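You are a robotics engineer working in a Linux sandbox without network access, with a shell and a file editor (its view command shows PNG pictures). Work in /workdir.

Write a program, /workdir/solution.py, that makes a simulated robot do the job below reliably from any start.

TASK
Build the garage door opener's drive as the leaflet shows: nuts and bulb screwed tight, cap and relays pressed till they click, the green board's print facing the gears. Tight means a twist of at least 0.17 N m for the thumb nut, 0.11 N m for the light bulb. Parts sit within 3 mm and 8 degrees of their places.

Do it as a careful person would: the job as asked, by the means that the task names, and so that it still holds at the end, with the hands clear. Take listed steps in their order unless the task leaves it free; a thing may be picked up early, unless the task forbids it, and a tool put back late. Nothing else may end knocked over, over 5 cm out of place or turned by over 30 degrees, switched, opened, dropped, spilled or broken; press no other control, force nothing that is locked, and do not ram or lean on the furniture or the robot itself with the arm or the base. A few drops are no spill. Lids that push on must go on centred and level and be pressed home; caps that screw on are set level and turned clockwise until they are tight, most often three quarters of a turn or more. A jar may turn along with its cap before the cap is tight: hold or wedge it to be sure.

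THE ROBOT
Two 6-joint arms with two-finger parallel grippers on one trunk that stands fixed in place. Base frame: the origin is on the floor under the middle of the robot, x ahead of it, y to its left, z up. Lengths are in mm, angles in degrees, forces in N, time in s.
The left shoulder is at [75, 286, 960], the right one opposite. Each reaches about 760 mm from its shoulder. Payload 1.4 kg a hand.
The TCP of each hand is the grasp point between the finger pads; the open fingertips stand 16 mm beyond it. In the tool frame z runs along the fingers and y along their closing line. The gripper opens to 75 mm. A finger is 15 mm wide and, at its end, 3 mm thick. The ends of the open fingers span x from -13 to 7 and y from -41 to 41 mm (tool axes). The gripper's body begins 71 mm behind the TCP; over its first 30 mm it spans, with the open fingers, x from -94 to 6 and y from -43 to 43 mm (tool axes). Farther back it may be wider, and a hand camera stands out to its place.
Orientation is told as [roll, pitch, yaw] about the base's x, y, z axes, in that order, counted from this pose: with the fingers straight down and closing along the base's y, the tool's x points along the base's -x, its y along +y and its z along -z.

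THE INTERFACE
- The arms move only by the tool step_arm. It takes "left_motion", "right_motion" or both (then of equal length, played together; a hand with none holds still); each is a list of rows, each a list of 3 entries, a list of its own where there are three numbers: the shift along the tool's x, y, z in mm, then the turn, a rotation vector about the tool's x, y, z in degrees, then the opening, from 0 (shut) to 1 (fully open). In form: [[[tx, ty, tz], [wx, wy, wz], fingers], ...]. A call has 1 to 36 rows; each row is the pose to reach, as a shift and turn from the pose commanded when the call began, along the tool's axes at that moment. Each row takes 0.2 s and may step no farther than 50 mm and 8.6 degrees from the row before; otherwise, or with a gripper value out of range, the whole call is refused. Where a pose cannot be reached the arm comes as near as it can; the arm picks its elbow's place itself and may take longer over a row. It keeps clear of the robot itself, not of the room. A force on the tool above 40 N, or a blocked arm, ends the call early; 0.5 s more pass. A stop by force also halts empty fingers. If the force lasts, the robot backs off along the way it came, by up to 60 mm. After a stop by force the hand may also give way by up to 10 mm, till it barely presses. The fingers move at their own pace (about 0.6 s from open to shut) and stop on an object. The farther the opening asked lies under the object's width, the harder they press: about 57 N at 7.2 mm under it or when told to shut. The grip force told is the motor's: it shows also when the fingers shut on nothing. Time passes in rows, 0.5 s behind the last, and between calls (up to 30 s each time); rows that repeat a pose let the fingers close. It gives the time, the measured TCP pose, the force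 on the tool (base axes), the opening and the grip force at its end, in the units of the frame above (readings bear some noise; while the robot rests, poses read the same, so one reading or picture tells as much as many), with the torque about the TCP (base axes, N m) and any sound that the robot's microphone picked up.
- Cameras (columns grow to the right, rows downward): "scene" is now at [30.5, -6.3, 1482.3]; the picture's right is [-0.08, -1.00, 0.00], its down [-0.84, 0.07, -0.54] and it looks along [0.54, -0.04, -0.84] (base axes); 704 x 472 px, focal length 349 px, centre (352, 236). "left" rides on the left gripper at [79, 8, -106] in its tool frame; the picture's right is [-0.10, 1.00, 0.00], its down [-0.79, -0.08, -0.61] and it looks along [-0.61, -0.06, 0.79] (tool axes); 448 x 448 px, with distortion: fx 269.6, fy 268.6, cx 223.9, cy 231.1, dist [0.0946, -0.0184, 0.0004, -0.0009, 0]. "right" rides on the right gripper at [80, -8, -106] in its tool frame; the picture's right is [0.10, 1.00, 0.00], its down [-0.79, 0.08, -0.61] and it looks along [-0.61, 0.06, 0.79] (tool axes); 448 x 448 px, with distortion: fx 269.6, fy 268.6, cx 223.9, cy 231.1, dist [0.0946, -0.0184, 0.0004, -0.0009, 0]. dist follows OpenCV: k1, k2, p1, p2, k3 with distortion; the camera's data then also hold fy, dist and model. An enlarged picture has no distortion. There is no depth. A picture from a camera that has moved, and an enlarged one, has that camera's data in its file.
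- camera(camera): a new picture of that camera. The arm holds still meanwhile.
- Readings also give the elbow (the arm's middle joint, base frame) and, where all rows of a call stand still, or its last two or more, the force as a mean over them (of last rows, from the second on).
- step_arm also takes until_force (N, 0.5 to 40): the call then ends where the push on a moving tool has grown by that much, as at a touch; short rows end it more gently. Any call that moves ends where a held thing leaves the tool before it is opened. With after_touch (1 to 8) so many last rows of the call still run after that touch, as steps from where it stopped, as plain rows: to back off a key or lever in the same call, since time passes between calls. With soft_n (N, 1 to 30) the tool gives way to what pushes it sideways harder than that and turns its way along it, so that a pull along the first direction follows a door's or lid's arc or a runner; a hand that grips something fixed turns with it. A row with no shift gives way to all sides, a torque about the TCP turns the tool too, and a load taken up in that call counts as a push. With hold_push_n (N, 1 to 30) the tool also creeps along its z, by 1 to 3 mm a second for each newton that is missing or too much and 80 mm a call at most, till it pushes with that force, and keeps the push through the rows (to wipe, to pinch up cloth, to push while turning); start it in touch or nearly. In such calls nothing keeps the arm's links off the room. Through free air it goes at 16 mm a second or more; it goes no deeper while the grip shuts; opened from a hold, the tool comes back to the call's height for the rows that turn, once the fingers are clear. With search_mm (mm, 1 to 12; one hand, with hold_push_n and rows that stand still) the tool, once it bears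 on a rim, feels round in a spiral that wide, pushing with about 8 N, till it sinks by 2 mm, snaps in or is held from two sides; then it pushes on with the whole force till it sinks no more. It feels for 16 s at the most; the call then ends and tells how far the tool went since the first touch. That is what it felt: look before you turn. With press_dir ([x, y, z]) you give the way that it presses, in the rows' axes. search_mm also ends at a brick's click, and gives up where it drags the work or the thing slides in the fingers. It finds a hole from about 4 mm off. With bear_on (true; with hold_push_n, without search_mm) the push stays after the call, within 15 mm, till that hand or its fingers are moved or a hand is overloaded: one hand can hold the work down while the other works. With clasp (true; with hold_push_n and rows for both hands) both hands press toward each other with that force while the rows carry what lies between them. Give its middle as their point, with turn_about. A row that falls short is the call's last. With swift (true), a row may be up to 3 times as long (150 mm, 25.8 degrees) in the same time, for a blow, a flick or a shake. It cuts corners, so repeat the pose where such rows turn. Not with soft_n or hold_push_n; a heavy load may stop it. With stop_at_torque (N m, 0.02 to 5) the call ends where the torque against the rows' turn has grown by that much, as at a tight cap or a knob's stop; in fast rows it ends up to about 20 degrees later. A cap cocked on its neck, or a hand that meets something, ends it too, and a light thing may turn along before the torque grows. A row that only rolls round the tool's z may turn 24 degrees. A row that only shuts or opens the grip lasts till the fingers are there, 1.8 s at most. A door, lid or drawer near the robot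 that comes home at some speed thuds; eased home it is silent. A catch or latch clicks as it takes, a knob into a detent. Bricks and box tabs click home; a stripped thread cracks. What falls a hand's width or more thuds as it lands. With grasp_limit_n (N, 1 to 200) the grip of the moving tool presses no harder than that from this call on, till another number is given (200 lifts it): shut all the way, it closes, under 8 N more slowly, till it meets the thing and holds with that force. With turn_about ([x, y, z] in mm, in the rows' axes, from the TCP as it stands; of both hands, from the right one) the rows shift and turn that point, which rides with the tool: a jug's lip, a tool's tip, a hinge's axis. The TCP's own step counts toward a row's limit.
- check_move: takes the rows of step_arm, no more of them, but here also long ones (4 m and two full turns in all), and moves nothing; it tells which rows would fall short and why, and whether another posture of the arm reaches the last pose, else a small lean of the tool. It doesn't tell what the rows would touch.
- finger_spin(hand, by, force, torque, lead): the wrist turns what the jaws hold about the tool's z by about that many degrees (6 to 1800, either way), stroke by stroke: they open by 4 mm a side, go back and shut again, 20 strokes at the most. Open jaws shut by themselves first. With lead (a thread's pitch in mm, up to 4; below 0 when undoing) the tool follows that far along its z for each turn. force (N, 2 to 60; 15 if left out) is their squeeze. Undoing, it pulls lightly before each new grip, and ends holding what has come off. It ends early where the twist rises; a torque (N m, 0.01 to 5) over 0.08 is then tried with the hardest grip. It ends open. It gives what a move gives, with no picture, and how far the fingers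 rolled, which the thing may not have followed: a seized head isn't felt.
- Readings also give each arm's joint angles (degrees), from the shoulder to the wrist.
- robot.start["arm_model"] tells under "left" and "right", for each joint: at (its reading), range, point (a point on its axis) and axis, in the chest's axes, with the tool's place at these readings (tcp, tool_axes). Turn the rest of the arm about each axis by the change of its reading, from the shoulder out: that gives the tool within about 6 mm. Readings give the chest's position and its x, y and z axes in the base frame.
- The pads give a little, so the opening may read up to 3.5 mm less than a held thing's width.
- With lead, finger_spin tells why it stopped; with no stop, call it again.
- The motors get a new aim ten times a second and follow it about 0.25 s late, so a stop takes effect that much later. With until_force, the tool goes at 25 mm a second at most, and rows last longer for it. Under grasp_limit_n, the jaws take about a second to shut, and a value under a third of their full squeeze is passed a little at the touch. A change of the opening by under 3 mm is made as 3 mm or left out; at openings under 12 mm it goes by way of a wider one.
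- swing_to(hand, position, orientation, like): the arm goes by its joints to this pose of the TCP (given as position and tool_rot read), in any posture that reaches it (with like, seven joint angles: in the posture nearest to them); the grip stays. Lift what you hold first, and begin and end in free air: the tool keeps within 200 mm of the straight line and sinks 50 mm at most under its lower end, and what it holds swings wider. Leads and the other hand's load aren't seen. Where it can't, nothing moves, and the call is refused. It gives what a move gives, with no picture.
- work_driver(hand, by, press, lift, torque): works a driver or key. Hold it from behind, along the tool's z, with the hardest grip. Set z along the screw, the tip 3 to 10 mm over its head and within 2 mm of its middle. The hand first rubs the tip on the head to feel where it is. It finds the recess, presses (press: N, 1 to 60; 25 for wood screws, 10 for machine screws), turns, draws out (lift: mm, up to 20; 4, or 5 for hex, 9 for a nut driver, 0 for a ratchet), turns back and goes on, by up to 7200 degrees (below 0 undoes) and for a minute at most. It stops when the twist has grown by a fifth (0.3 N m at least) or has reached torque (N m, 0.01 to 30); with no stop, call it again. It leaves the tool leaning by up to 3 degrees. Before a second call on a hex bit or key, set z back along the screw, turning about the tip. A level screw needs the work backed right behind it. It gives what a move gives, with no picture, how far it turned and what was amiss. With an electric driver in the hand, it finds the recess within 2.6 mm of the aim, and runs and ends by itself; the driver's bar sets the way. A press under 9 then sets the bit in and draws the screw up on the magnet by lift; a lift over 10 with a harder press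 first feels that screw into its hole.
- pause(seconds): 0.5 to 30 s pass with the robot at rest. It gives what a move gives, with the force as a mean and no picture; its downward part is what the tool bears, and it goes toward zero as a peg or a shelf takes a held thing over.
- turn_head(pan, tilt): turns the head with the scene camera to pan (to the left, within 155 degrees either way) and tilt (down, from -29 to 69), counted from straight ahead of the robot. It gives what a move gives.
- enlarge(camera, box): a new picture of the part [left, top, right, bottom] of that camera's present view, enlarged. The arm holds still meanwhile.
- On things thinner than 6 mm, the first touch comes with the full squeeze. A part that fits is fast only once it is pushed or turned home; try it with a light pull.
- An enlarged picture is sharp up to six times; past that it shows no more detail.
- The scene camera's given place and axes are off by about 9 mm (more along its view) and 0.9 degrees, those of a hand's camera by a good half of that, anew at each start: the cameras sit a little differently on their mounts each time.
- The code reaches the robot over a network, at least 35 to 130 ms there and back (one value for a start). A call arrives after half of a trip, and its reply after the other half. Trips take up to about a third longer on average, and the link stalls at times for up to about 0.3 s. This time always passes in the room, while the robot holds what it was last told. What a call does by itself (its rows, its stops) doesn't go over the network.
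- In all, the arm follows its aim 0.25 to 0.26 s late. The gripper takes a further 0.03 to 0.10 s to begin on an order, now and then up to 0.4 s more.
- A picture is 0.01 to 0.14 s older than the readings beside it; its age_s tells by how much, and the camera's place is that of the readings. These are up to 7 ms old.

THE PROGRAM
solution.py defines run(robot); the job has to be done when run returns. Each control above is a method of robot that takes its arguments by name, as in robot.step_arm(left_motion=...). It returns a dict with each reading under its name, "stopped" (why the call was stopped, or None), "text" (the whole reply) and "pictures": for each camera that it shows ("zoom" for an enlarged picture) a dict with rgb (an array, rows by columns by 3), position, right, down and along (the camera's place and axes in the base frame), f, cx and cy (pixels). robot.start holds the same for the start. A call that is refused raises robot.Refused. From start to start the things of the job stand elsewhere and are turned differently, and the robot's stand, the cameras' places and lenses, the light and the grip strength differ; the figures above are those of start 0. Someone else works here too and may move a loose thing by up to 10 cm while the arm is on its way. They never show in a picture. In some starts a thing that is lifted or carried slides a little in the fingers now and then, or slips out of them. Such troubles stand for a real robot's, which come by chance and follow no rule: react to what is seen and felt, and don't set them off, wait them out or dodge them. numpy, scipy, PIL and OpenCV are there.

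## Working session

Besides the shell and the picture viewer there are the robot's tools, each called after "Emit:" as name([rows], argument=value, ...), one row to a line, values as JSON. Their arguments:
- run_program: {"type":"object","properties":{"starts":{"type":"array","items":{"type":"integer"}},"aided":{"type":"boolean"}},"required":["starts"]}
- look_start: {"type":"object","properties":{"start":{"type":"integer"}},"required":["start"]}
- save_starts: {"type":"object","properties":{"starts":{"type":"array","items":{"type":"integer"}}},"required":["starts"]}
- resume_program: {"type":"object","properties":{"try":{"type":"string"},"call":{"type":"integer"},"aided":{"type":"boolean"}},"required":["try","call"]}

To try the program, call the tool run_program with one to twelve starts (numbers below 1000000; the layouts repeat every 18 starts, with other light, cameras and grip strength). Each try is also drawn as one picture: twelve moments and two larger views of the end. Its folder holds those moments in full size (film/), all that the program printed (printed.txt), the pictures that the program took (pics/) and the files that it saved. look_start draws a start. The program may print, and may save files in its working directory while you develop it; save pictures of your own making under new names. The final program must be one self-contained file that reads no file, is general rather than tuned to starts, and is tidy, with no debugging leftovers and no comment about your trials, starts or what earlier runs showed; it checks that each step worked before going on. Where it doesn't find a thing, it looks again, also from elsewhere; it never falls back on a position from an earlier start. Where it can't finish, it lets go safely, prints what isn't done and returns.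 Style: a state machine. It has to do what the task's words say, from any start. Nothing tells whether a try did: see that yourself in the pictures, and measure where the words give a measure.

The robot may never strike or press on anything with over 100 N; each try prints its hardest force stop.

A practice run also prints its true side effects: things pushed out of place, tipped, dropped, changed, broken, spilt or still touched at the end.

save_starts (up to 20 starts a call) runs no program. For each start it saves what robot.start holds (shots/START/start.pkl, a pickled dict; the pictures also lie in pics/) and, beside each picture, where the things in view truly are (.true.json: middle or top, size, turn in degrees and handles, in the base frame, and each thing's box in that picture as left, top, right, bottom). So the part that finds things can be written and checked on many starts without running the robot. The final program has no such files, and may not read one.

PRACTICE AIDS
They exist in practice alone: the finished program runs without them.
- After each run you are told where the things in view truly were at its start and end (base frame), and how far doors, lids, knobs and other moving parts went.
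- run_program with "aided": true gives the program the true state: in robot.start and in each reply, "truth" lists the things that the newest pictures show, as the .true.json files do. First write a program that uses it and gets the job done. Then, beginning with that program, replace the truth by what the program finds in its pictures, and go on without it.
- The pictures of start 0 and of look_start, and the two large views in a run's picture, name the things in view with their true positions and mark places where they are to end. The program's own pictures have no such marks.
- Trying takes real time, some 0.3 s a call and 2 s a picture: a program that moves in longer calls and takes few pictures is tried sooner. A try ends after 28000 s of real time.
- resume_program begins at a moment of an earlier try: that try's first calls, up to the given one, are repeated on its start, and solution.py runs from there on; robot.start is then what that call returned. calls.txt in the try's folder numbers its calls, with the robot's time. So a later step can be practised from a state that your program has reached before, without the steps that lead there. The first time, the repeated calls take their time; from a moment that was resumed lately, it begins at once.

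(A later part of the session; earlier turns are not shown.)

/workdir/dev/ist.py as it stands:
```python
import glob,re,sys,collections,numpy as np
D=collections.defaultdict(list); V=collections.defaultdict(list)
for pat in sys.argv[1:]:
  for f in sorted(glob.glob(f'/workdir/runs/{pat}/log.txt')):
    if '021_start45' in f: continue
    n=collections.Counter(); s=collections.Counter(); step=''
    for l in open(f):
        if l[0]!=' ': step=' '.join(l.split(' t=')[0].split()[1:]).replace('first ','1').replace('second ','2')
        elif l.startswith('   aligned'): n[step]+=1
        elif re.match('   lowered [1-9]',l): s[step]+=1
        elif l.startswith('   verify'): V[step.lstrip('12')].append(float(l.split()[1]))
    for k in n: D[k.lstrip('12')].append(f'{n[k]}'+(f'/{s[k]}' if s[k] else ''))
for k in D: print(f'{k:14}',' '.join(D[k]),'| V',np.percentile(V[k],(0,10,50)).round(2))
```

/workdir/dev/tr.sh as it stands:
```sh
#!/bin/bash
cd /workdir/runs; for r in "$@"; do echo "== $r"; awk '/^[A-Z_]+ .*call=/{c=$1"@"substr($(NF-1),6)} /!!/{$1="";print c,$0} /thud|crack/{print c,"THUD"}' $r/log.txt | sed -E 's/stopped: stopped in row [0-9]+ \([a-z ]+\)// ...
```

Emit:
run_program(starts=[46,47,48,49,50,51,52,53,55,63])

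```text
start 46: the program ran to its end; ended at 2335 s after 1326 calls; force stops 0; side effects: none; picture: runs/022_start46/film.png
truly, at the start (base frame, mm): opener chassis middle [505.0, 16.0, 788.0], turned -100.0 degrees; flanged bushing middle [370.0, 328.0, 748.0], turned 135.0 degrees; flanged bushing middle [498.0, 440.0, 748.0], turned -91.0 degrees; drive shaft middle [614.0, 387.0, 804.0], turned -90.0 degrees; drive gear middle [530.0, 249.0, 766.0], turned -90.0 degrees; limit gear middle [418.0, 416.0, 763.0], turned 114.0 degrees; long spacer middle [614.0, 315.0, 787.0], turned -90.0 degrees; long spacer middle [614.0, 243.0, 787.0], turned -90.0 degrees; bearing plate middle [530.0, 355.0, 763.0], turned -90.0 degrees; chain sprocket middle [454.0, -362.0, 760.0], turned -91.0 degrees; start capacitor middle [701.0, -207.0, 757.0], turned 90.0 degrees; logic board middle [610.0, -255.0, 780.0], turned -90.0 degrees; thumb nut middle [459.0, -217.0, 759.0], turned -85.0 degrees; thumb nut middle [577.0, -309.0, 759.0], turned -76.0 degrees; shaft cap middle [526.0, -375.0, 752.0], turned 1.0 degrees; motor relay middle [517.0, -191.0, 762.0], turned -113.0 degrees
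truly, at the end (base frame, mm): opener chassis middle [504.0, 16.0, 788.0], turned -100.0 degrees; flanged bushing middle [507.0, 62.0, 818.0], turned 126.0 degrees; flanged bushing middle [506.0, 61.0, 761.0], turned 80.0 degrees; drive shaft middle [506.0, 62.0, 801.0], turned -174.0 degrees; drive gear middle [507.0, 62.0, 794.0], turned 18.0 degrees; limit gear middle [460.0, 69.0, 791.0], turned 162.0 degrees; long spacer middle [499.0, 18.0, 782.0], turned -47.0 degrees; long spacer middle [514.0, 105.0, 782.0], turned -129.0 degrees; bearing plate middle [506.0, 61.0, 819.0], turned -100.0 degrees; chain sprocket middle [507.0, 62.0, 835.0], turned -60.0 degrees; start capacitor middle [449.0, 0.0, 782.0], turned 34.0 degrees; logic board middle [575.0, 30.0, 775.0], turned -100.0 degrees; thumb nut middle [500.0, 18.0, 829.0], turned -117.0 degrees; thumb nut middle [514.0, 105.0, 829.0], turned -44.0 degrees; shaft cap middle [506.0, 62.0, 851.0], turned 130.0 degrees; motor relay middle [441.0, -46.0, 771.0], turned -99.0 degrees
failed: [] troubles: 2

start 47: the program ran to its end; ended at 2207 s after 1242 calls; force stops 0; side effects: none; picture: runs/022_start47/film.png
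truly, at the start (base frame, mm): opener chassis middle [538.0, -21.0, 788.0], turned -91.0 degrees; flanged bushing middle [462.0, 202.0, 760.0], turned -34.0 degrees; flanged bushing middle [423.0, 330.0, 760.0], turned 46.0 degrees; drive shaft middle [614.0, 337.0, 804.0], turned -90.0 degrees; drive gear middle [530.0, 199.0, 766.0], turned -90.0 degrees; limit gear middle [564.0, 403.0, 751.0], turned -139.0 degrees; long spacer middle [614.0, 265.0, 787.0], turned -90.0 degrees; long spacer middle [614.0, 193.0, 787.0], turned -90.0 degrees; bearing plate middle [530.0, 305.0, 763.0], turned -90.0 degrees; chain sprocket middle [444.0, -405.0, 760.0], turned 116.0 degrees; start capacitor middle [675.0, -187.0, 775.0], turned 66.0 degrees; logic board middle [614.0, -296.0, 780.0], turned -89.0 degrees; thumb nut middle [421.0, -271.0, 759.0], turned 155.0 degrees; thumb nut middle [501.0, -364.0, 759.0], turned 140.0 degrees; shaft cap middle [540.0, -158.0, 747.0], turned 37.0 degrees; motor relay middle [440.0, -317.0, 762.0], turned -120.0 degrees
truly, at the end (base frame, mm): opener chassis middle [537.0, -21.0, 788.0], turned -91.0 degrees; flanged bushing middle [533.0, 24.0, 818.0], turned -95.0 degrees; flanged bushing middle [533.0, 24.0, 761.0], turned 47.0 degrees; drive shaft middle [533.0, 24.0, 801.0], turned -136.0 degrees; drive gear middle [533.0, 24.0, 794.0], turned -36.0 degrees; limit gear middle [487.0, 24.0, 791.0], turned -123.0 degrees; long spacer middle [534.0, 68.0, 782.0], turned -106.0 degrees; long spacer middle [533.0, -20.0, 782.0], turned -30.0 degrees; bearing plate middle [533.0, 25.0, 819.0], turned 90.0 degrees; chain sprocket middle [533.0, 24.0, 835.0], turned 144.0 degrees; start capacitor middle [485.0, -46.0, 782.0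], turned 5.0 degrees; logic board middle [606.0, 3.0, 775.0], turned -91.0 degrees; thumb nut middle [534.0, 68.0, 829.0], turned 74.0 degrees; thumb nut middle [532.0, -20.0, 829.0], turned 86.0 degrees; shaft cap middle [533.0, 24.0, 851.0], turned 141.0 degrees; motor relay middle [485.0, -92.0, 771.0], turned -90.0 degrees
failed: [] troubles: 0

start 48: the program ran to its end; ended at 2009 s after 1202 calls; force stops 0; side effects: none; picture: runs/022_start48/film.png
truly, at the start (base frame, mm): opener chassis middle [508.0, -90.0, 788.0], turned -85.0 degrees; flanged bushing middle [554.0, 131.0, 760.0], turned -86.0 degrees; flanged bushing middle [467.0, 240.0, 760.0], turned -108.0 degrees; drive shaft middle [614.0, 287.0, 804.0], turned -90.0 degrees; drive gear middle [398.0, 279.0, 763.0], turned -85.0 degrees; limit gear middle [524.0, 364.0, 751.0], turned -156.0 degrees; long spacer middle [614.0, 215.0, 787.0], turned -90.0 degrees; long spacer middle [614.0, 143.0, 787.0], turned -90.0 degrees; bearing plate middle [530.0, 255.0, 763.0], turned -90.0 degrees; chain sprocket middle [439.0, -450.0, 760.0], turned 175.0 degrees; start capacitor middle [695.0, -376.0, 775.0], turned -62.0 degrees; logic board middle [610.0, -355.0, 780.0], turned -90.0 degrees; thumb nut middle [548.0, -453.0, 759.0], turned -135.0 degrees; thumb nut middle [561.0, -404.0, 759.0], turned 134.0 degrees; shaft cap middle [451.0, -273.0, 759.0], turned -139.0 degrees; motor relay middle [452.0, -318.0, 762.0], turned -94.0 degrees
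truly, at the end (base frame, mm): opener chassis middle [508.0, -90.0, 788.0], turned -85.0 degrees; flanged bushing middle [499.0, -46.0, 761.0], turned -96.0 degrees; flanged bushing middle [499.0, -46.0, 818.0], turned -133.0 degrees; drive shaft middle [499.0, -46.0, 801.0], turned -144.0 degrees; drive gear middle [499.0, -46.0, 794.0], turned -179.0 degrees; limit gear middle [453.0, -50.0, 791.0], turned 172.0 degrees; long spacer middle [495.0, -2.0, 782.0], turned -115.0 degrees; long spacer middle [503.0, -90.0, 782.0], turned -40.0 degrees; bearing plate middle [498.0, -45.0, 819.0], turned -85.0 degrees; chain sprocket middle [499.0, -46.0, 835.0], turned -120.0 degrees; start capacitor middle [459.0, -120.0, 782.0], turned -72.0 degrees; logic board middle [573.0, -59.0, 775.0], turned -85.0 degrees; thumb nut middle [503.0, -90.0, 829.0], turned -100.0 degrees; thumb nut middle [495.0, -2.0, 829.0], turned 156.0 degrees; shaft cap middle [499.0, -46.0, 851.0], turned -164.0 degrees; motor relay middle [463.0, -167.0, 771.0], turned -85.0 degrees
failed: [] troubles: 0

start 49: the program ran to its end; ended at 2198 s after 1203 calls; force stops 0; side effects: none; picture: runs/022_start49/film.png
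truly, at the start (base frame, mm): opener chassis middle [514.0, 72.0, 788.0], turned -86.0 degrees; flanged bushing middle [367.0, 268.0, 748.0], turned -167.0 degrees; flanged bushing middle [438.0, 466.0, 760.0], turned 124.0 degrees; drive shaft middle [614.0, 437.0, 804.0], turned -90.0 degrees; drive gear middle [397.0, 389.0, 762.0], turned 17.0 degrees; limit gear middle [577.0, 503.0, 751.0], turned 9.0 degrees; long spacer middle [614.0, 365.0, 787.0], turned -90.0 degrees; bearing plate middle [530.0, 405.0, 763.0], turned -90.0 degrees; chain sprocket middle [441.0, -219.0, 760.0], turned 0.0 degrees; start capacitor middle [705.0, -171.0, 757.0], turned -90.0 degrees; logic board middle [610.0, -205.0, 780.0], turned -90.0 degrees; thumb nut middle [461.0, -326.0, 752.0], turned 0.0 degrees; thumb nut middle [401.0, -90.0, 750.0], turned 170.0 degrees; shaft cap middle [520.0, -161.0, 759.0], turned 112.0 degrees; motor relay middle [439.0, -176.0, 762.0], turned -118.0 degrees; motor relay middle [489.0, -247.0, 762.0], turned -118.0 degrees
truly, at the end (base frame, mm): opener chassis middle [514.0, 72.0, 788.0], turned -86.0 degrees; flanged bushing middle [505.0, 117.0, 818.0], turned -104.0 degrees; flanged bushing middle [505.0, 116.0, 761.0], turned 38.0 degrees; drive shaft middle [505.0, 116.0, 801.0], turned -172.0 degrees; drive gear middle [505.0, 116.0, 794.0], turned -167.0 degrees; limit gear middle [459.0, 113.0, 791.0], turned -98.0 degrees; long spacer middle [509.0, 72.0, 782.0], turned -86.0 degrees; long spacer middle [502.0, 160.0, 782.0], turned -113.0 degrees; bearing plate middle [505.0, 117.0, 819.0], turned -86.0 degrees; chain sprocket middle [505.0, 117.0, 835.0], turned -21.0 degrees; start capacitor middle [464.0, 42.0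, 782.0], turned -21.0 degrees; logic board middle [580.0, 102.0, 775.0], turned -86.0 degrees; thumb nut middle [509.0, 73.0, 829.0], turned 40.0 degrees; thumb nut middle [503.0, 160.0, 829.0], turned -136.0 degrees; shaft cap middle [505.0, 116.0, 851.0], turned 56.0 degrees; motor relay middle [467.0, -4.0, 771.0], turned -86.0 degrees
failed: [] troubles: 2

start 50: the program ran to its end; ended at 2267 s after 1304 calls; force stops 10, the hardest at 52 N; side effects: none; picture: runs/022_start50/film.png
truly, at the start (base frame, mm): opener chassis middle [525.0, 59.0, 788.0], turned -87.0 degrees; flanged bushing middle [414.0, 295.0, 760.0], turned 131.0 degrees; flanged bushing middle [427.0, 410.0, 760.0], turned 168.0 degrees; drive shaft middle [613.0, 436.0, 804.0], turned -92.0 degrees; drive gear middle [502.0, 299.0, 766.0], turned 73.0 degrees; limit gear middle [469.0, 501.0, 751.0], turned 129.0 degrees; long spacer middle [611.0, 364.0, 787.0], turned -92.0 degrees; long spacer middle [609.0, 292.0, 787.0], turned -92.0 degrees; bearing plate middle [529.0, 406.0, 763.0], turned -92.0 degrees; chain sprocket middle [417.0, -262.0, 760.0], turned 93.0 degrees; start capacitor middle [700.0, -214.0, 758.0], turned 88.0 degrees; logic board middle [610.0, -205.0, 780.0], turned -90.0 degrees; thumb nut middle [533.0, -293.0, 759.0], turned -151.0 degrees; thumb nut middle [458.0, -326.0, 750.0], turned 165.0 degrees; shaft cap middle [500.0, -102.0, 759.0], turned 19.0 degrees; motor relay middle [565.0, -187.0, 762.0], turned -97.0 degrees
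truly, at the end (base frame, mm): opener chassis middle [524.0, 59.0, 788.0], turned -87.0 degrees; flanged bushing middle [517.0, 104.0, 818.0], turned 78.0 degrees; flanged bushing middle [517.0, 104.0, 761.0], turned 144.0 degrees; drive shaft middle [517.0, 104.0, 801.0], turned -178.0 degrees; drive gear middle [517.0, 104.0, 794.0], turned 133.0 degrees; limit gear middle [470.0, 102.0, 791.0], turned -104.0 degrees; long spacer middle [519.0, 60.0, 782.0], turned -58.0 degrees; long spacer middle [514.0, 148.0, 782.0], turned -152.0 degrees; bearing plate middle [516.0, 104.0, 819.0], turned 93.0 degrees; chain sprocket middle [517.0, 104.0, 835.0], turned 61.0 degrees; start capacitor middle [474.0, 31.0, 782.0], turned 103.0 degrees; logic board middle [406.0, 214.0, 744.0], turned -101.0 degrees; thumb nut middle [519.0, 60.0, 829.0], turned -178.0 degrees; thumb nut middle [514.0, 148.0, 829.0], turned -89.0 degrees; shaft cap middle [517.0, 104.0, 851.0], turned 22.0 degrees; motor relay middle [478.0, -49.0, 771.0], turned -87.0 degrees
failed: ['board'] troubles: 11

start 51: the program ran to its end; ended at 2361 s after 1318 calls; force stops 0; side effects: none; picture: runs/022_start51/film.png
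truly, at the start (base frame, mm): opener chassis middle [533.0, -45.0, 788.0], turned -90.0 degrees; flanged bushing middle [425.0, 109.0, 748.0], turned -61.0 degrees; flanged bushing middle [504.0, 410.0, 748.0], turned 168.0 degrees; drive shaft middle [614.0, 337.0, 804.0], turned -90.0 degrees; drive gear middle [530.0, 199.0, 766.0], turned -90.0 degrees; limit gear middle [479.0, 351.0, 763.0], turned 34.0 degrees; long spacer middle [614.0, 265.0, 787.0], turned -90.0 degrees; long spacer middle [614.0, 193.0, 787.0], turned -90.0 degrees; bearing plate middle [530.0, 305.0, 763.0], turned -90.0 degrees; chain sprocket middle [405.0, -240.0, 758.0], turned -26.0 degrees; start capacitor middle [640.0, -229.0, 786.0], turned 177.0 degrees; logic board middle [610.0, -305.0, 780.0], turned -90.0 degrees; thumb nut middle [395.0, -321.0, 752.0], turned 93.0 degrees; thumb nut middle [468.0, -326.0, 759.0], turned 89.0 degrees; shaft cap middle [448.0, -398.0, 759.0], turned 95.0 degrees; motor relay middle [470.0, -227.0, 762.0], turned 65.0 degrees
truly, at the end (base frame, mm): opener chassis middle [533.0, -45.0, 788.0], turned -90.0 degrees; flanged bushing middle [528.0, 0.0, 818.0], turned -104.0 degrees; flanged bushing middle [527.0, 0.0, 761.0], turned 120.0 degrees; drive shaft middle [528.0, 0.0, 801.0], turned -134.0 degrees; drive gear middle [528.0, 0.0, 794.0], turned -34.0 degrees; limit gear middle [481.0, 0.0, 791.0], turned 118.0 degrees; long spacer middle [528.0, 44.0, 782.0], turned -109.0 degrees; long spacer middle [528.0, -44.0, 782.0], turned -62.0 degrees; bearing plate middle [528.0, -1.0, 819.0], turned 90.0 degrees; chain sprocket middle [528.0, 0.0, 835.0], turned 41.0 degrees; start capacitor middle [481.0, -71.0, 782.0], turned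 129.0 degrees; logic board middle [601.0, -20.0, 775.0], turned -90.0 degrees; thumb nut middle [528.0, -44.0, 829.0], turned 30.0 degrees; thumb nut middle [528.0, 44.0, 829.0], turned 33.0 degrees; shaft cap middle [528.0, 0.0, 851.0], turned 64.0 degrees; motor relay middle [481.0, -117.0, 771.0], turned -90.0 degrees
failed: [] troubles: 0

start 52: the program ran to its end; ended at 2120 s after 1281 calls; force stops 0; side effects: none; picture: runs/022_start52/film.png
truly, at the start (base frame, mm): opener chassis middle [503.0, -22.0, 788.0], turned -121.0 degrees; flanged bushing middle [374.0, 195.0, 760.0], turned 5.0 degrees; flanged bushing middle [513.0, 413.0, 748.0], turned -3.0 degrees; drive shaft middle [564.0, 337.0, 804.0], turned -90.0 degrees; drive gear middle [448.0, 191.0, 766.0], turned 97.0 degrees; limit gear middle [418.0, 384.0, 759.0], turned -153.0 degrees; long spacer middle [564.0, 265.0, 787.0], turned -90.0 degrees; long spacer middle [564.0, 193.0, 787.0], turned -90.0 degrees; bearing plate middle [480.0, 305.0, 763.0], turned -90.0 degrees; chain sprocket middle [419.0, -400.0, 760.0], turned 30.0 degrees; start capacitor middle [620.0, -332.0, 775.0], turned -4.0 degrees; logic board middle [560.0, -305.0, 780.0], turned -90.0 degrees; thumb nut middle [401.0, -273.0, 759.0], turned 176.0 degrees; thumb nut middle [414.0, -323.0, 759.0], turned -141.0 degrees; shaft cap middle [519.0, -201.0, 759.0], turned 100.0 degrees; motor relay middle [484.0, -357.0, 762.0], turned -102.0 degrees
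truly, at the end (base frame, mm): opener chassis middle [503.0, -22.0, 788.0], turned -121.0 degrees; flanged bushing middle [521.0, 19.0, 818.0], turned -101.0 degrees; flanged bushing middle [521.0, 19.0, 761.0], turned -31.0 degrees; drive shaft middle [521.0, 19.0, 801.0], turned -102.0 degrees; drive gear middle [522.0, 19.0, 794.0], turned 51.0 degrees; limit gear middle [482.0, 43.0, 791.0], turned 142.0 degrees; long spacer middle [499.0, -19.0, 782.0], turned -60.0 degrees; long spacer middle [544.0, 58.0, 782.0], turned -32.0 degrees; bearing plate middle [521.0, 19.0, 819.0], turned 59.0 degrees; chain sprocket middle [522.0, 19.0, 835.0], turned 69.0 degrees; start capacitor middle [445.0, -17.0, 782.0], turned -64.0 degrees; logic board middle [574.0, -36.0, 775.0], turned -121.0 degrees; thumb nut middle [499.0, -18.0, 829.0], turned 147.0 degrees; thumb nut middle [544.0, 57.0, 829.0], turned -153.0 degrees; shaft cap middle [521.0, 19.0, 851.0], turned 85.0 degrees; motor relay middle [404.0, -86.0, 771.0], turned -121.0 degrees
failed: [] troubles: 1

start 53: the program ran to its end; ended at 2113 s after 1171 calls; force stops 0; side effects: none; picture: runs/022_start53/film.png
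truly, at the start (base frame, mm): opener chassis middle [498.0, 41.0, 788.0], turned -98.0 degrees; flanged bushing middle [400.0, 235.0, 760.0], turned -87.0 degrees; flanged bushing middle [521.0, 459.0, 748.0], turned -1.0 degrees; drive shaft middle [562.0, 386.0, 804.0], turned -87.0 degrees; drive gear middle [484.0, 244.0, 766.0], turned -87.0 degrees; limit gear middle [414.0, 380.0, 763.0], turned -162.0 degrees; long spacer middle [565.0, 314.0, 787.0], turned -87.0 degrees; long spacer middle [568.0, 242.0, 787.0], turned -87.0 degrees; bearing plate middle [479.0, 350.0, 763.0], turned -87.0 degrees; chain sprocket middle [369.0, -297.0, 758.0], turned -14.0 degrees; start capacitor middle [676.0, -236.0, 757.0], turned -90.0 degrees; logic board middle [573.0, -264.0, 780.0], turned -89.0 degrees; thumb nut middle [375.0, -166.0, 759.0], turned -84.0 degrees; thumb nut middle [461.0, -288.0, 759.0], turned 144.0 degrees; shaft cap middle [337.0, -225.0, 747.0], turned -81.0 degrees; motor relay middle [456.0, -125.0, 753.0], turned 100.0 degrees
truly, at the end (base frame, mm): opener chassis middle [498.0, 41.0, 788.0], turned -98.0 degrees; flanged bushing middle [499.0, 87.0, 761.0], turned -8.0 degrees; flanged bushing middle [498.0, 86.0, 818.0], turned -55.0 degrees; drive shaft middle [498.0, 86.0, 801.0], turned -174.0 degrees; drive gear middle [498.0, 86.0, 794.0], turned -24.0 degrees; limit gear middle [453.0, 93.0, 791.0], turned -100.0 degrees; long spacer middle [493.0, 43.0, 782.0], turned -67.0 degrees; long spacer middle [506.0, 130.0, 782.0], turned -111.0 degrees; bearing plate middle [499.0, 87.0, 819.0], turned -98.0 degrees; chain sprocket middle [498.0, 86.0, 835.0], turned 105.0 degrees; start capacitor middle [442.0, 22.0, 782.0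], turned -170.0 degrees; logic board middle [568.0, 57.0, 775.0], turned -98.0 degrees; thumb nut middle [505.0, 130.0, 829.0], turned -174.0 degrees; thumb nut middle [493.0, 43.0, 829.0], turned 96.0 degrees; shaft cap middle [498.0, 86.0, 851.0], turned 27.0 degrees; motor relay middle [436.0, -23.0, 771.0], turned -98.0 degrees
failed: [] troubles: 1

start 55: the program ran to its end; ended at 2216 s after 1212 calls; force stops 0; side effects: none; picture: runs/022_start55/film.png
truly, at the start (base frame, mm): opener chassis middle [485.0, 142.0, 788.0], turned -86.0 degrees; flanged bushing middle [424.0, 328.0, 760.0], turned -88.0 degrees; flanged bushing middle [349.0, 367.0, 748.0], turned -70.0 degrees; drive shaft middle [587.0, 478.0, 804.0], turned -88.0 degrees; drive gear middle [508.0, 337.0, 766.0], turned -88.0 degrees; limit gear middle [398.0, 518.0, 759.0], turned 0.0 degrees; bearing plate middle [504.0, 443.0, 763.0], turned -88.0 degrees; chain sprocket middle [376.0, -199.0, 760.0], turned -67.0 degrees; start capacitor middle [543.0, -3.0, 765.0], turned -32.0 degrees; logic board middle [560.0, -155.0, 780.0], turned -90.0 degrees; thumb nut middle [607.0, -273.0, 750.0], turned -169.0 degrees; thumb nut middle [389.0, -122.0, 759.0], turned 94.0 degrees; shaft cap middle [488.0, -196.0, 759.0], turned 71.0 degrees; motor relay middle [441.0, -141.0, 762.0], turned -146.0 degrees; motor relay middle [451.0, -239.0, 762.0], turned -146.0 degrees; light bulb middle [642.0, -237.0, 759.0], turned -56.0 degrees
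truly, at the end (base frame, mm): opener chassis middle [485.0, 142.0, 788.0], turned -86.0 degrees; flanged bushing middle [476.0, 187.0, 761.0], turned -177.0 degrees; flanged bushing middle [477.0, 187.0, 818.0], turned 177.0 degrees; drive shaft middle [477.0, 187.0, 801.0], turned -175.0 degrees; drive gear middle [477.0, 187.0, 794.0], turned -163.0 degrees; limit gear middle [430.0, 183.0, 791.0], turned 158.0 degrees; long spacer middle [480.0, 143.0, 782.0], turned -23.0 degrees; long spacer middle [474.0, 230.0, 782.0], turned -129.0 degrees; bearing plate middle [476.0, 186.0, 819.0], turned -86.0 degrees; chain sprocket middle [477.0, 187.0, 835.0], turned -3.0 degrees; start capacitor middle [435.0, 112.0, 782.0], turned -48.0 degrees; logic board middle [551.0, 173.0, 775.0], turned -86.0 degrees; thumb nut middle [480.0, 142.0, 829.0], turned 77.0 degrees; thumb nut middle [473.0, 230.0, 829.0], turned 32.0 degrees; shaft cap middle [477.0, 187.0, 851.0], turned 45.0 degrees; motor relay middle [441.0, 32.0, 771.0], turned -86.0 degrees
failed: [] troubles: 1

start 63: the program ran to its end; ended at 2115 s after 1216 calls; force stops 0; side effects: drive nut1 on the floor; picture: runs/022_start63/film.png
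truly, at the start (base frame, mm): opener chassis middle [465.0, 167.0, 788.0], turned -5.0 degrees; flanged bushing middle [385.0, 331.0, 760.0], turned -97.0 degrees; flanged bushing middle [414.0, 420.0, 760.0], turned 30.0 degrees; drive shaft middle [570.0, 486.0, 804.0], turned -89.0 degrees; drive gear middle [514.0, 320.0, 766.0], turned 73.0 degrees; limit gear middle [602.0, 554.0, 751.0], turned -8.0 degrees; long spacer middle [571.0, 414.0, 787.0], turned -89.0 degrees; long spacer middle [573.0, 342.0, 787.0], turned -89.0 degrees; bearing plate middle [487.0, 452.0, 763.0], turned -89.0 degrees; chain sprocket middle [465.0, -274.0, 760.0], turned 47.0 degrees; start capacitor middle [598.0, -95.0, 786.0], turned -133.0 degrees; logic board middle [569.0, -167.0, 780.0], turned -86.0 degrees; thumb nut middle [428.0, -185.0, 759.0], turned -63.0 degrees; thumb nut middle [354.0, -107.0, 750.0], turned -150.0 degrees; shaft cap middle [523.0, -104.0, 759.0], turned -3.0 degrees; motor relay middle [411.0, -104.0, 762.0], turned 9.0 degrees
truly, at the end (base frame, mm): opener chassis middle [465.0, 167.0, 788.0], turned -4.0 degrees; flanged bushing middle [420.0, 165.0, 818.0], turned -112.0 degrees; flanged bushing middle [419.0, 165.0, 761.0], turned 9.0 degrees; drive shaft middle [419.0, 165.0, 801.0], turned -92.0 degrees; drive gear middle [419.0, 164.0, 794.0], turned -61.0 degrees; limit gear middle [416.0, 119.0, 791.0], turned 3.0 degrees; long spacer middle [464.0, 162.0, 782.0], turned -169.0 degrees; long spacer middle [376.0, 169.0, 782.0], turned -79.0 degrees; bearing plate middle [420.0, 165.0, 819.0], turned -4.0 degrees; chain sprocket middle [419.0, 165.0, 835.0], turned 93.0 degrees; start capacitor middle [486.0, 113.0, 782.0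], turned -123.0 degrees; logic board middle [445.0, 236.0, 775.0], turned -4.0 degrees; thumb nut middle [376.0, 169.0, 829.0], turned -67.0 degrees; shaft cap middle [419.0, 165.0, 851.0], turned -38.0 degrees; motor relay middle [567.0, 107.0, 771.0], turned -5.0 degrees; motor relay middle [533.0, 109.0, 771.0], turned -4.0 degrees
failed: ['second thumb nut'] troubles: 10
```

```bash
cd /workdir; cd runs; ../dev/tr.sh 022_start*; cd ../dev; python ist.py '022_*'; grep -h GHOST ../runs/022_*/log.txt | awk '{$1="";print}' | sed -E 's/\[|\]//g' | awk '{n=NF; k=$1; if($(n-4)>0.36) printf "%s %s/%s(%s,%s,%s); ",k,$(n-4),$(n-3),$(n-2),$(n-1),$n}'
```

```text
== 022_start46
STUDY@687  sprocket: the part is not where it seemed to be
SET_DOWN@914  board: the part has been put down to be taken anew
== 022_start47
== 022_start48
== 022_start49
APPROACH@510  second thumb nut: the part is no longer where it was
APPROACH@527  second thumb nut: the part is no longer where it was
== 022_start50
INSERT@696  sprocket: the part does not go in
HANDOVER@907  board: the left arm was : the force on the tool passed its limit at 44 N (the readings are from after
RECOVER@926  board: the left arm was : the force on the tool passed its limit at 46 N (the readings are from after 
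RECOVER@928  board: the left arm was : the force on the tool passed its limit at 47 N (the readings are from after 
RECOVER@930  board: the left arm was : the force on the tool passed its limit at 44 N (the readings are from after 
RECOVER@932  board: the left arm was : the force on the tool passed its limit at 48 N (the readings are from after 
RECOVER@934  board: the left arm was : the force on the tool passed its limit at 48 N (the readings are from after 
RECOVER@936  board: the left arm was : the force on the tool passed its limit at 52 N (the readings are from after 
RECOVER@938  board: the left arm was : the force on the tool passed its limit at 48 N (the readings are from after 
RECOVER@940  board: the left arm was : the force on the tool passed its limit at 46 N (the readings are from after 
FINISH@942  board: the right arm was : the force on the tool passed its limit at 41 N (the readings are from after 
FINISH@943 THUD
== 022_start51
== 022_start52
VERIFY@400  plate: the part is not to be seen in its place
== 022_start53
APPROACH@896  capacitor: the part is no longer where it was
== 022_start55
GRASP@779  board: the fingers did not close on the part
== 022_start63
GRASP@369  first thumb nut: the left arm was : the held thing left the tool
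LOCATE@375 THUD
STUDY@541  second thumb nut: the part is not where it seemed to be
STUDY@557  second thumb nut: the part is not where it seemed to be
STUDY@576  second thumb nut: the part is not where it seemed to be
APPROACH@607  second thumb nut: the part is no longer where it was
STUDY@614  second thumb nut: the part is not where it seemed to be
APPROACH@643  second thumb nut: no hand can take the part
STUDY@654  second thumb nut: the part is not where it seemed to be
STUDY@712  second thumb nut: the part is not where it seemed to be
SEARCH@730  second thumb nut: the part is not to be seen
lower bushing  1 1 1 1/1 1 1 1 1 1 1 | V [0.68 0.7  0.82]
shaft          1 1 1 1 1 1/1 2/1 2 1 1 | V [0.66 0.73 0.78]
limit gear     1 1 1/1 1 1 1 1/1 2 1 1 | V [0.63 0.65 0.7 ]
drive gear     1 1 1 1 2/3 1 1 1 1 1 | V [0.44 0.49 0.55]
spacer         1/1 2 1/1 1 1 1 1/1 1/1 1/1 1 1/1 1 1 1 1 1 1/1 1 1 1 | V [0.82 0.84 0.88]
plate          2 2/1 3 2 2/1 2 12/11 2 3 2 | V [0.53 0.84 0.89]
upper bushing  5/4 3/1 4/3 2 3/1 2 4/2 2/1 2 2 | V [0.83 0.83 0.86]
thumb nut      1 1/1 1 1 1 1 1 1 1 1 1 1 1 1 1 1 1 1/1 3/6 | V [0.51 0.59 0.64]
sprocket       1 1 1 4 8/3 1 1 1 1 1/1 | V [0.56 0.56 0.62]
cap            1 1 1 2/4 1 1/1 1 1/1 2/4 1/1 | V [0.75 0.79 0.82]
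board          2/3 1 1 1 1 1 1 1 1 | V [0.59 0.6  0.68]
capacitor      1 2 2 1 1/1 1/1 1 1 1 1 | V [0.63 0.66 0.7 ]
relay          3/6 1 1 2/4 1/1 2/3 1 5/6 1 1 2 1 1 1 1 1 5/12 1 1/2 1 | V [0.5  0.54 0.73]
bulb           1 1 1 1 2 1 1 1 1 1 | V [0.57 0.61 0.66]
bushing 0.38/118(1.4,-0.6,6.6); spacer 0.40/118(6.7,-5.0,2.1); cap 0.47/140(8.0,-2.6,1.0); cap 0.43/138(5.7,-6.8,2.4); relay 0.40/178(5.0,15.7,5.1); bushing 0.37/160(2.0,-1.5,9.6); spacer 0.50/144(4.4,-0.5,1.1); spacer 0.39/74(5.8,2.6,4.1); cap 0.43/127(8.5,5.5,1.7); cap 0.45/136(5.8,-7.1,0.5); capacitor 0.73/166(5.2,-2.8,2.0); relay 0.38/184(7.9,-4.4,3.7); bushing 0.37/167(2.0,-1.4,10.2); spacer 0.50/139(3.9,8.0,0.4); plate 0.50/265(10.7,2.0,2.0); cap 0.42/137(5.9,-6.6,2.2); cap 0.43/138(5.6,-7.0,2.4); relay 0.54/206(8.0,-3.1,5.5); 
```

```bash
cd /workdir; ls runs | tail -15; df -h . | tail -1
```

```text
021_start41
021_start42
021_start43
021_start44
021_start45
022_start46
022_start47
022_start48
022_start49
022_start50
022_start51
022_start52
022_start53
022_start55
022_start63
/dev/vda        252G   49G   33G  60% /
```

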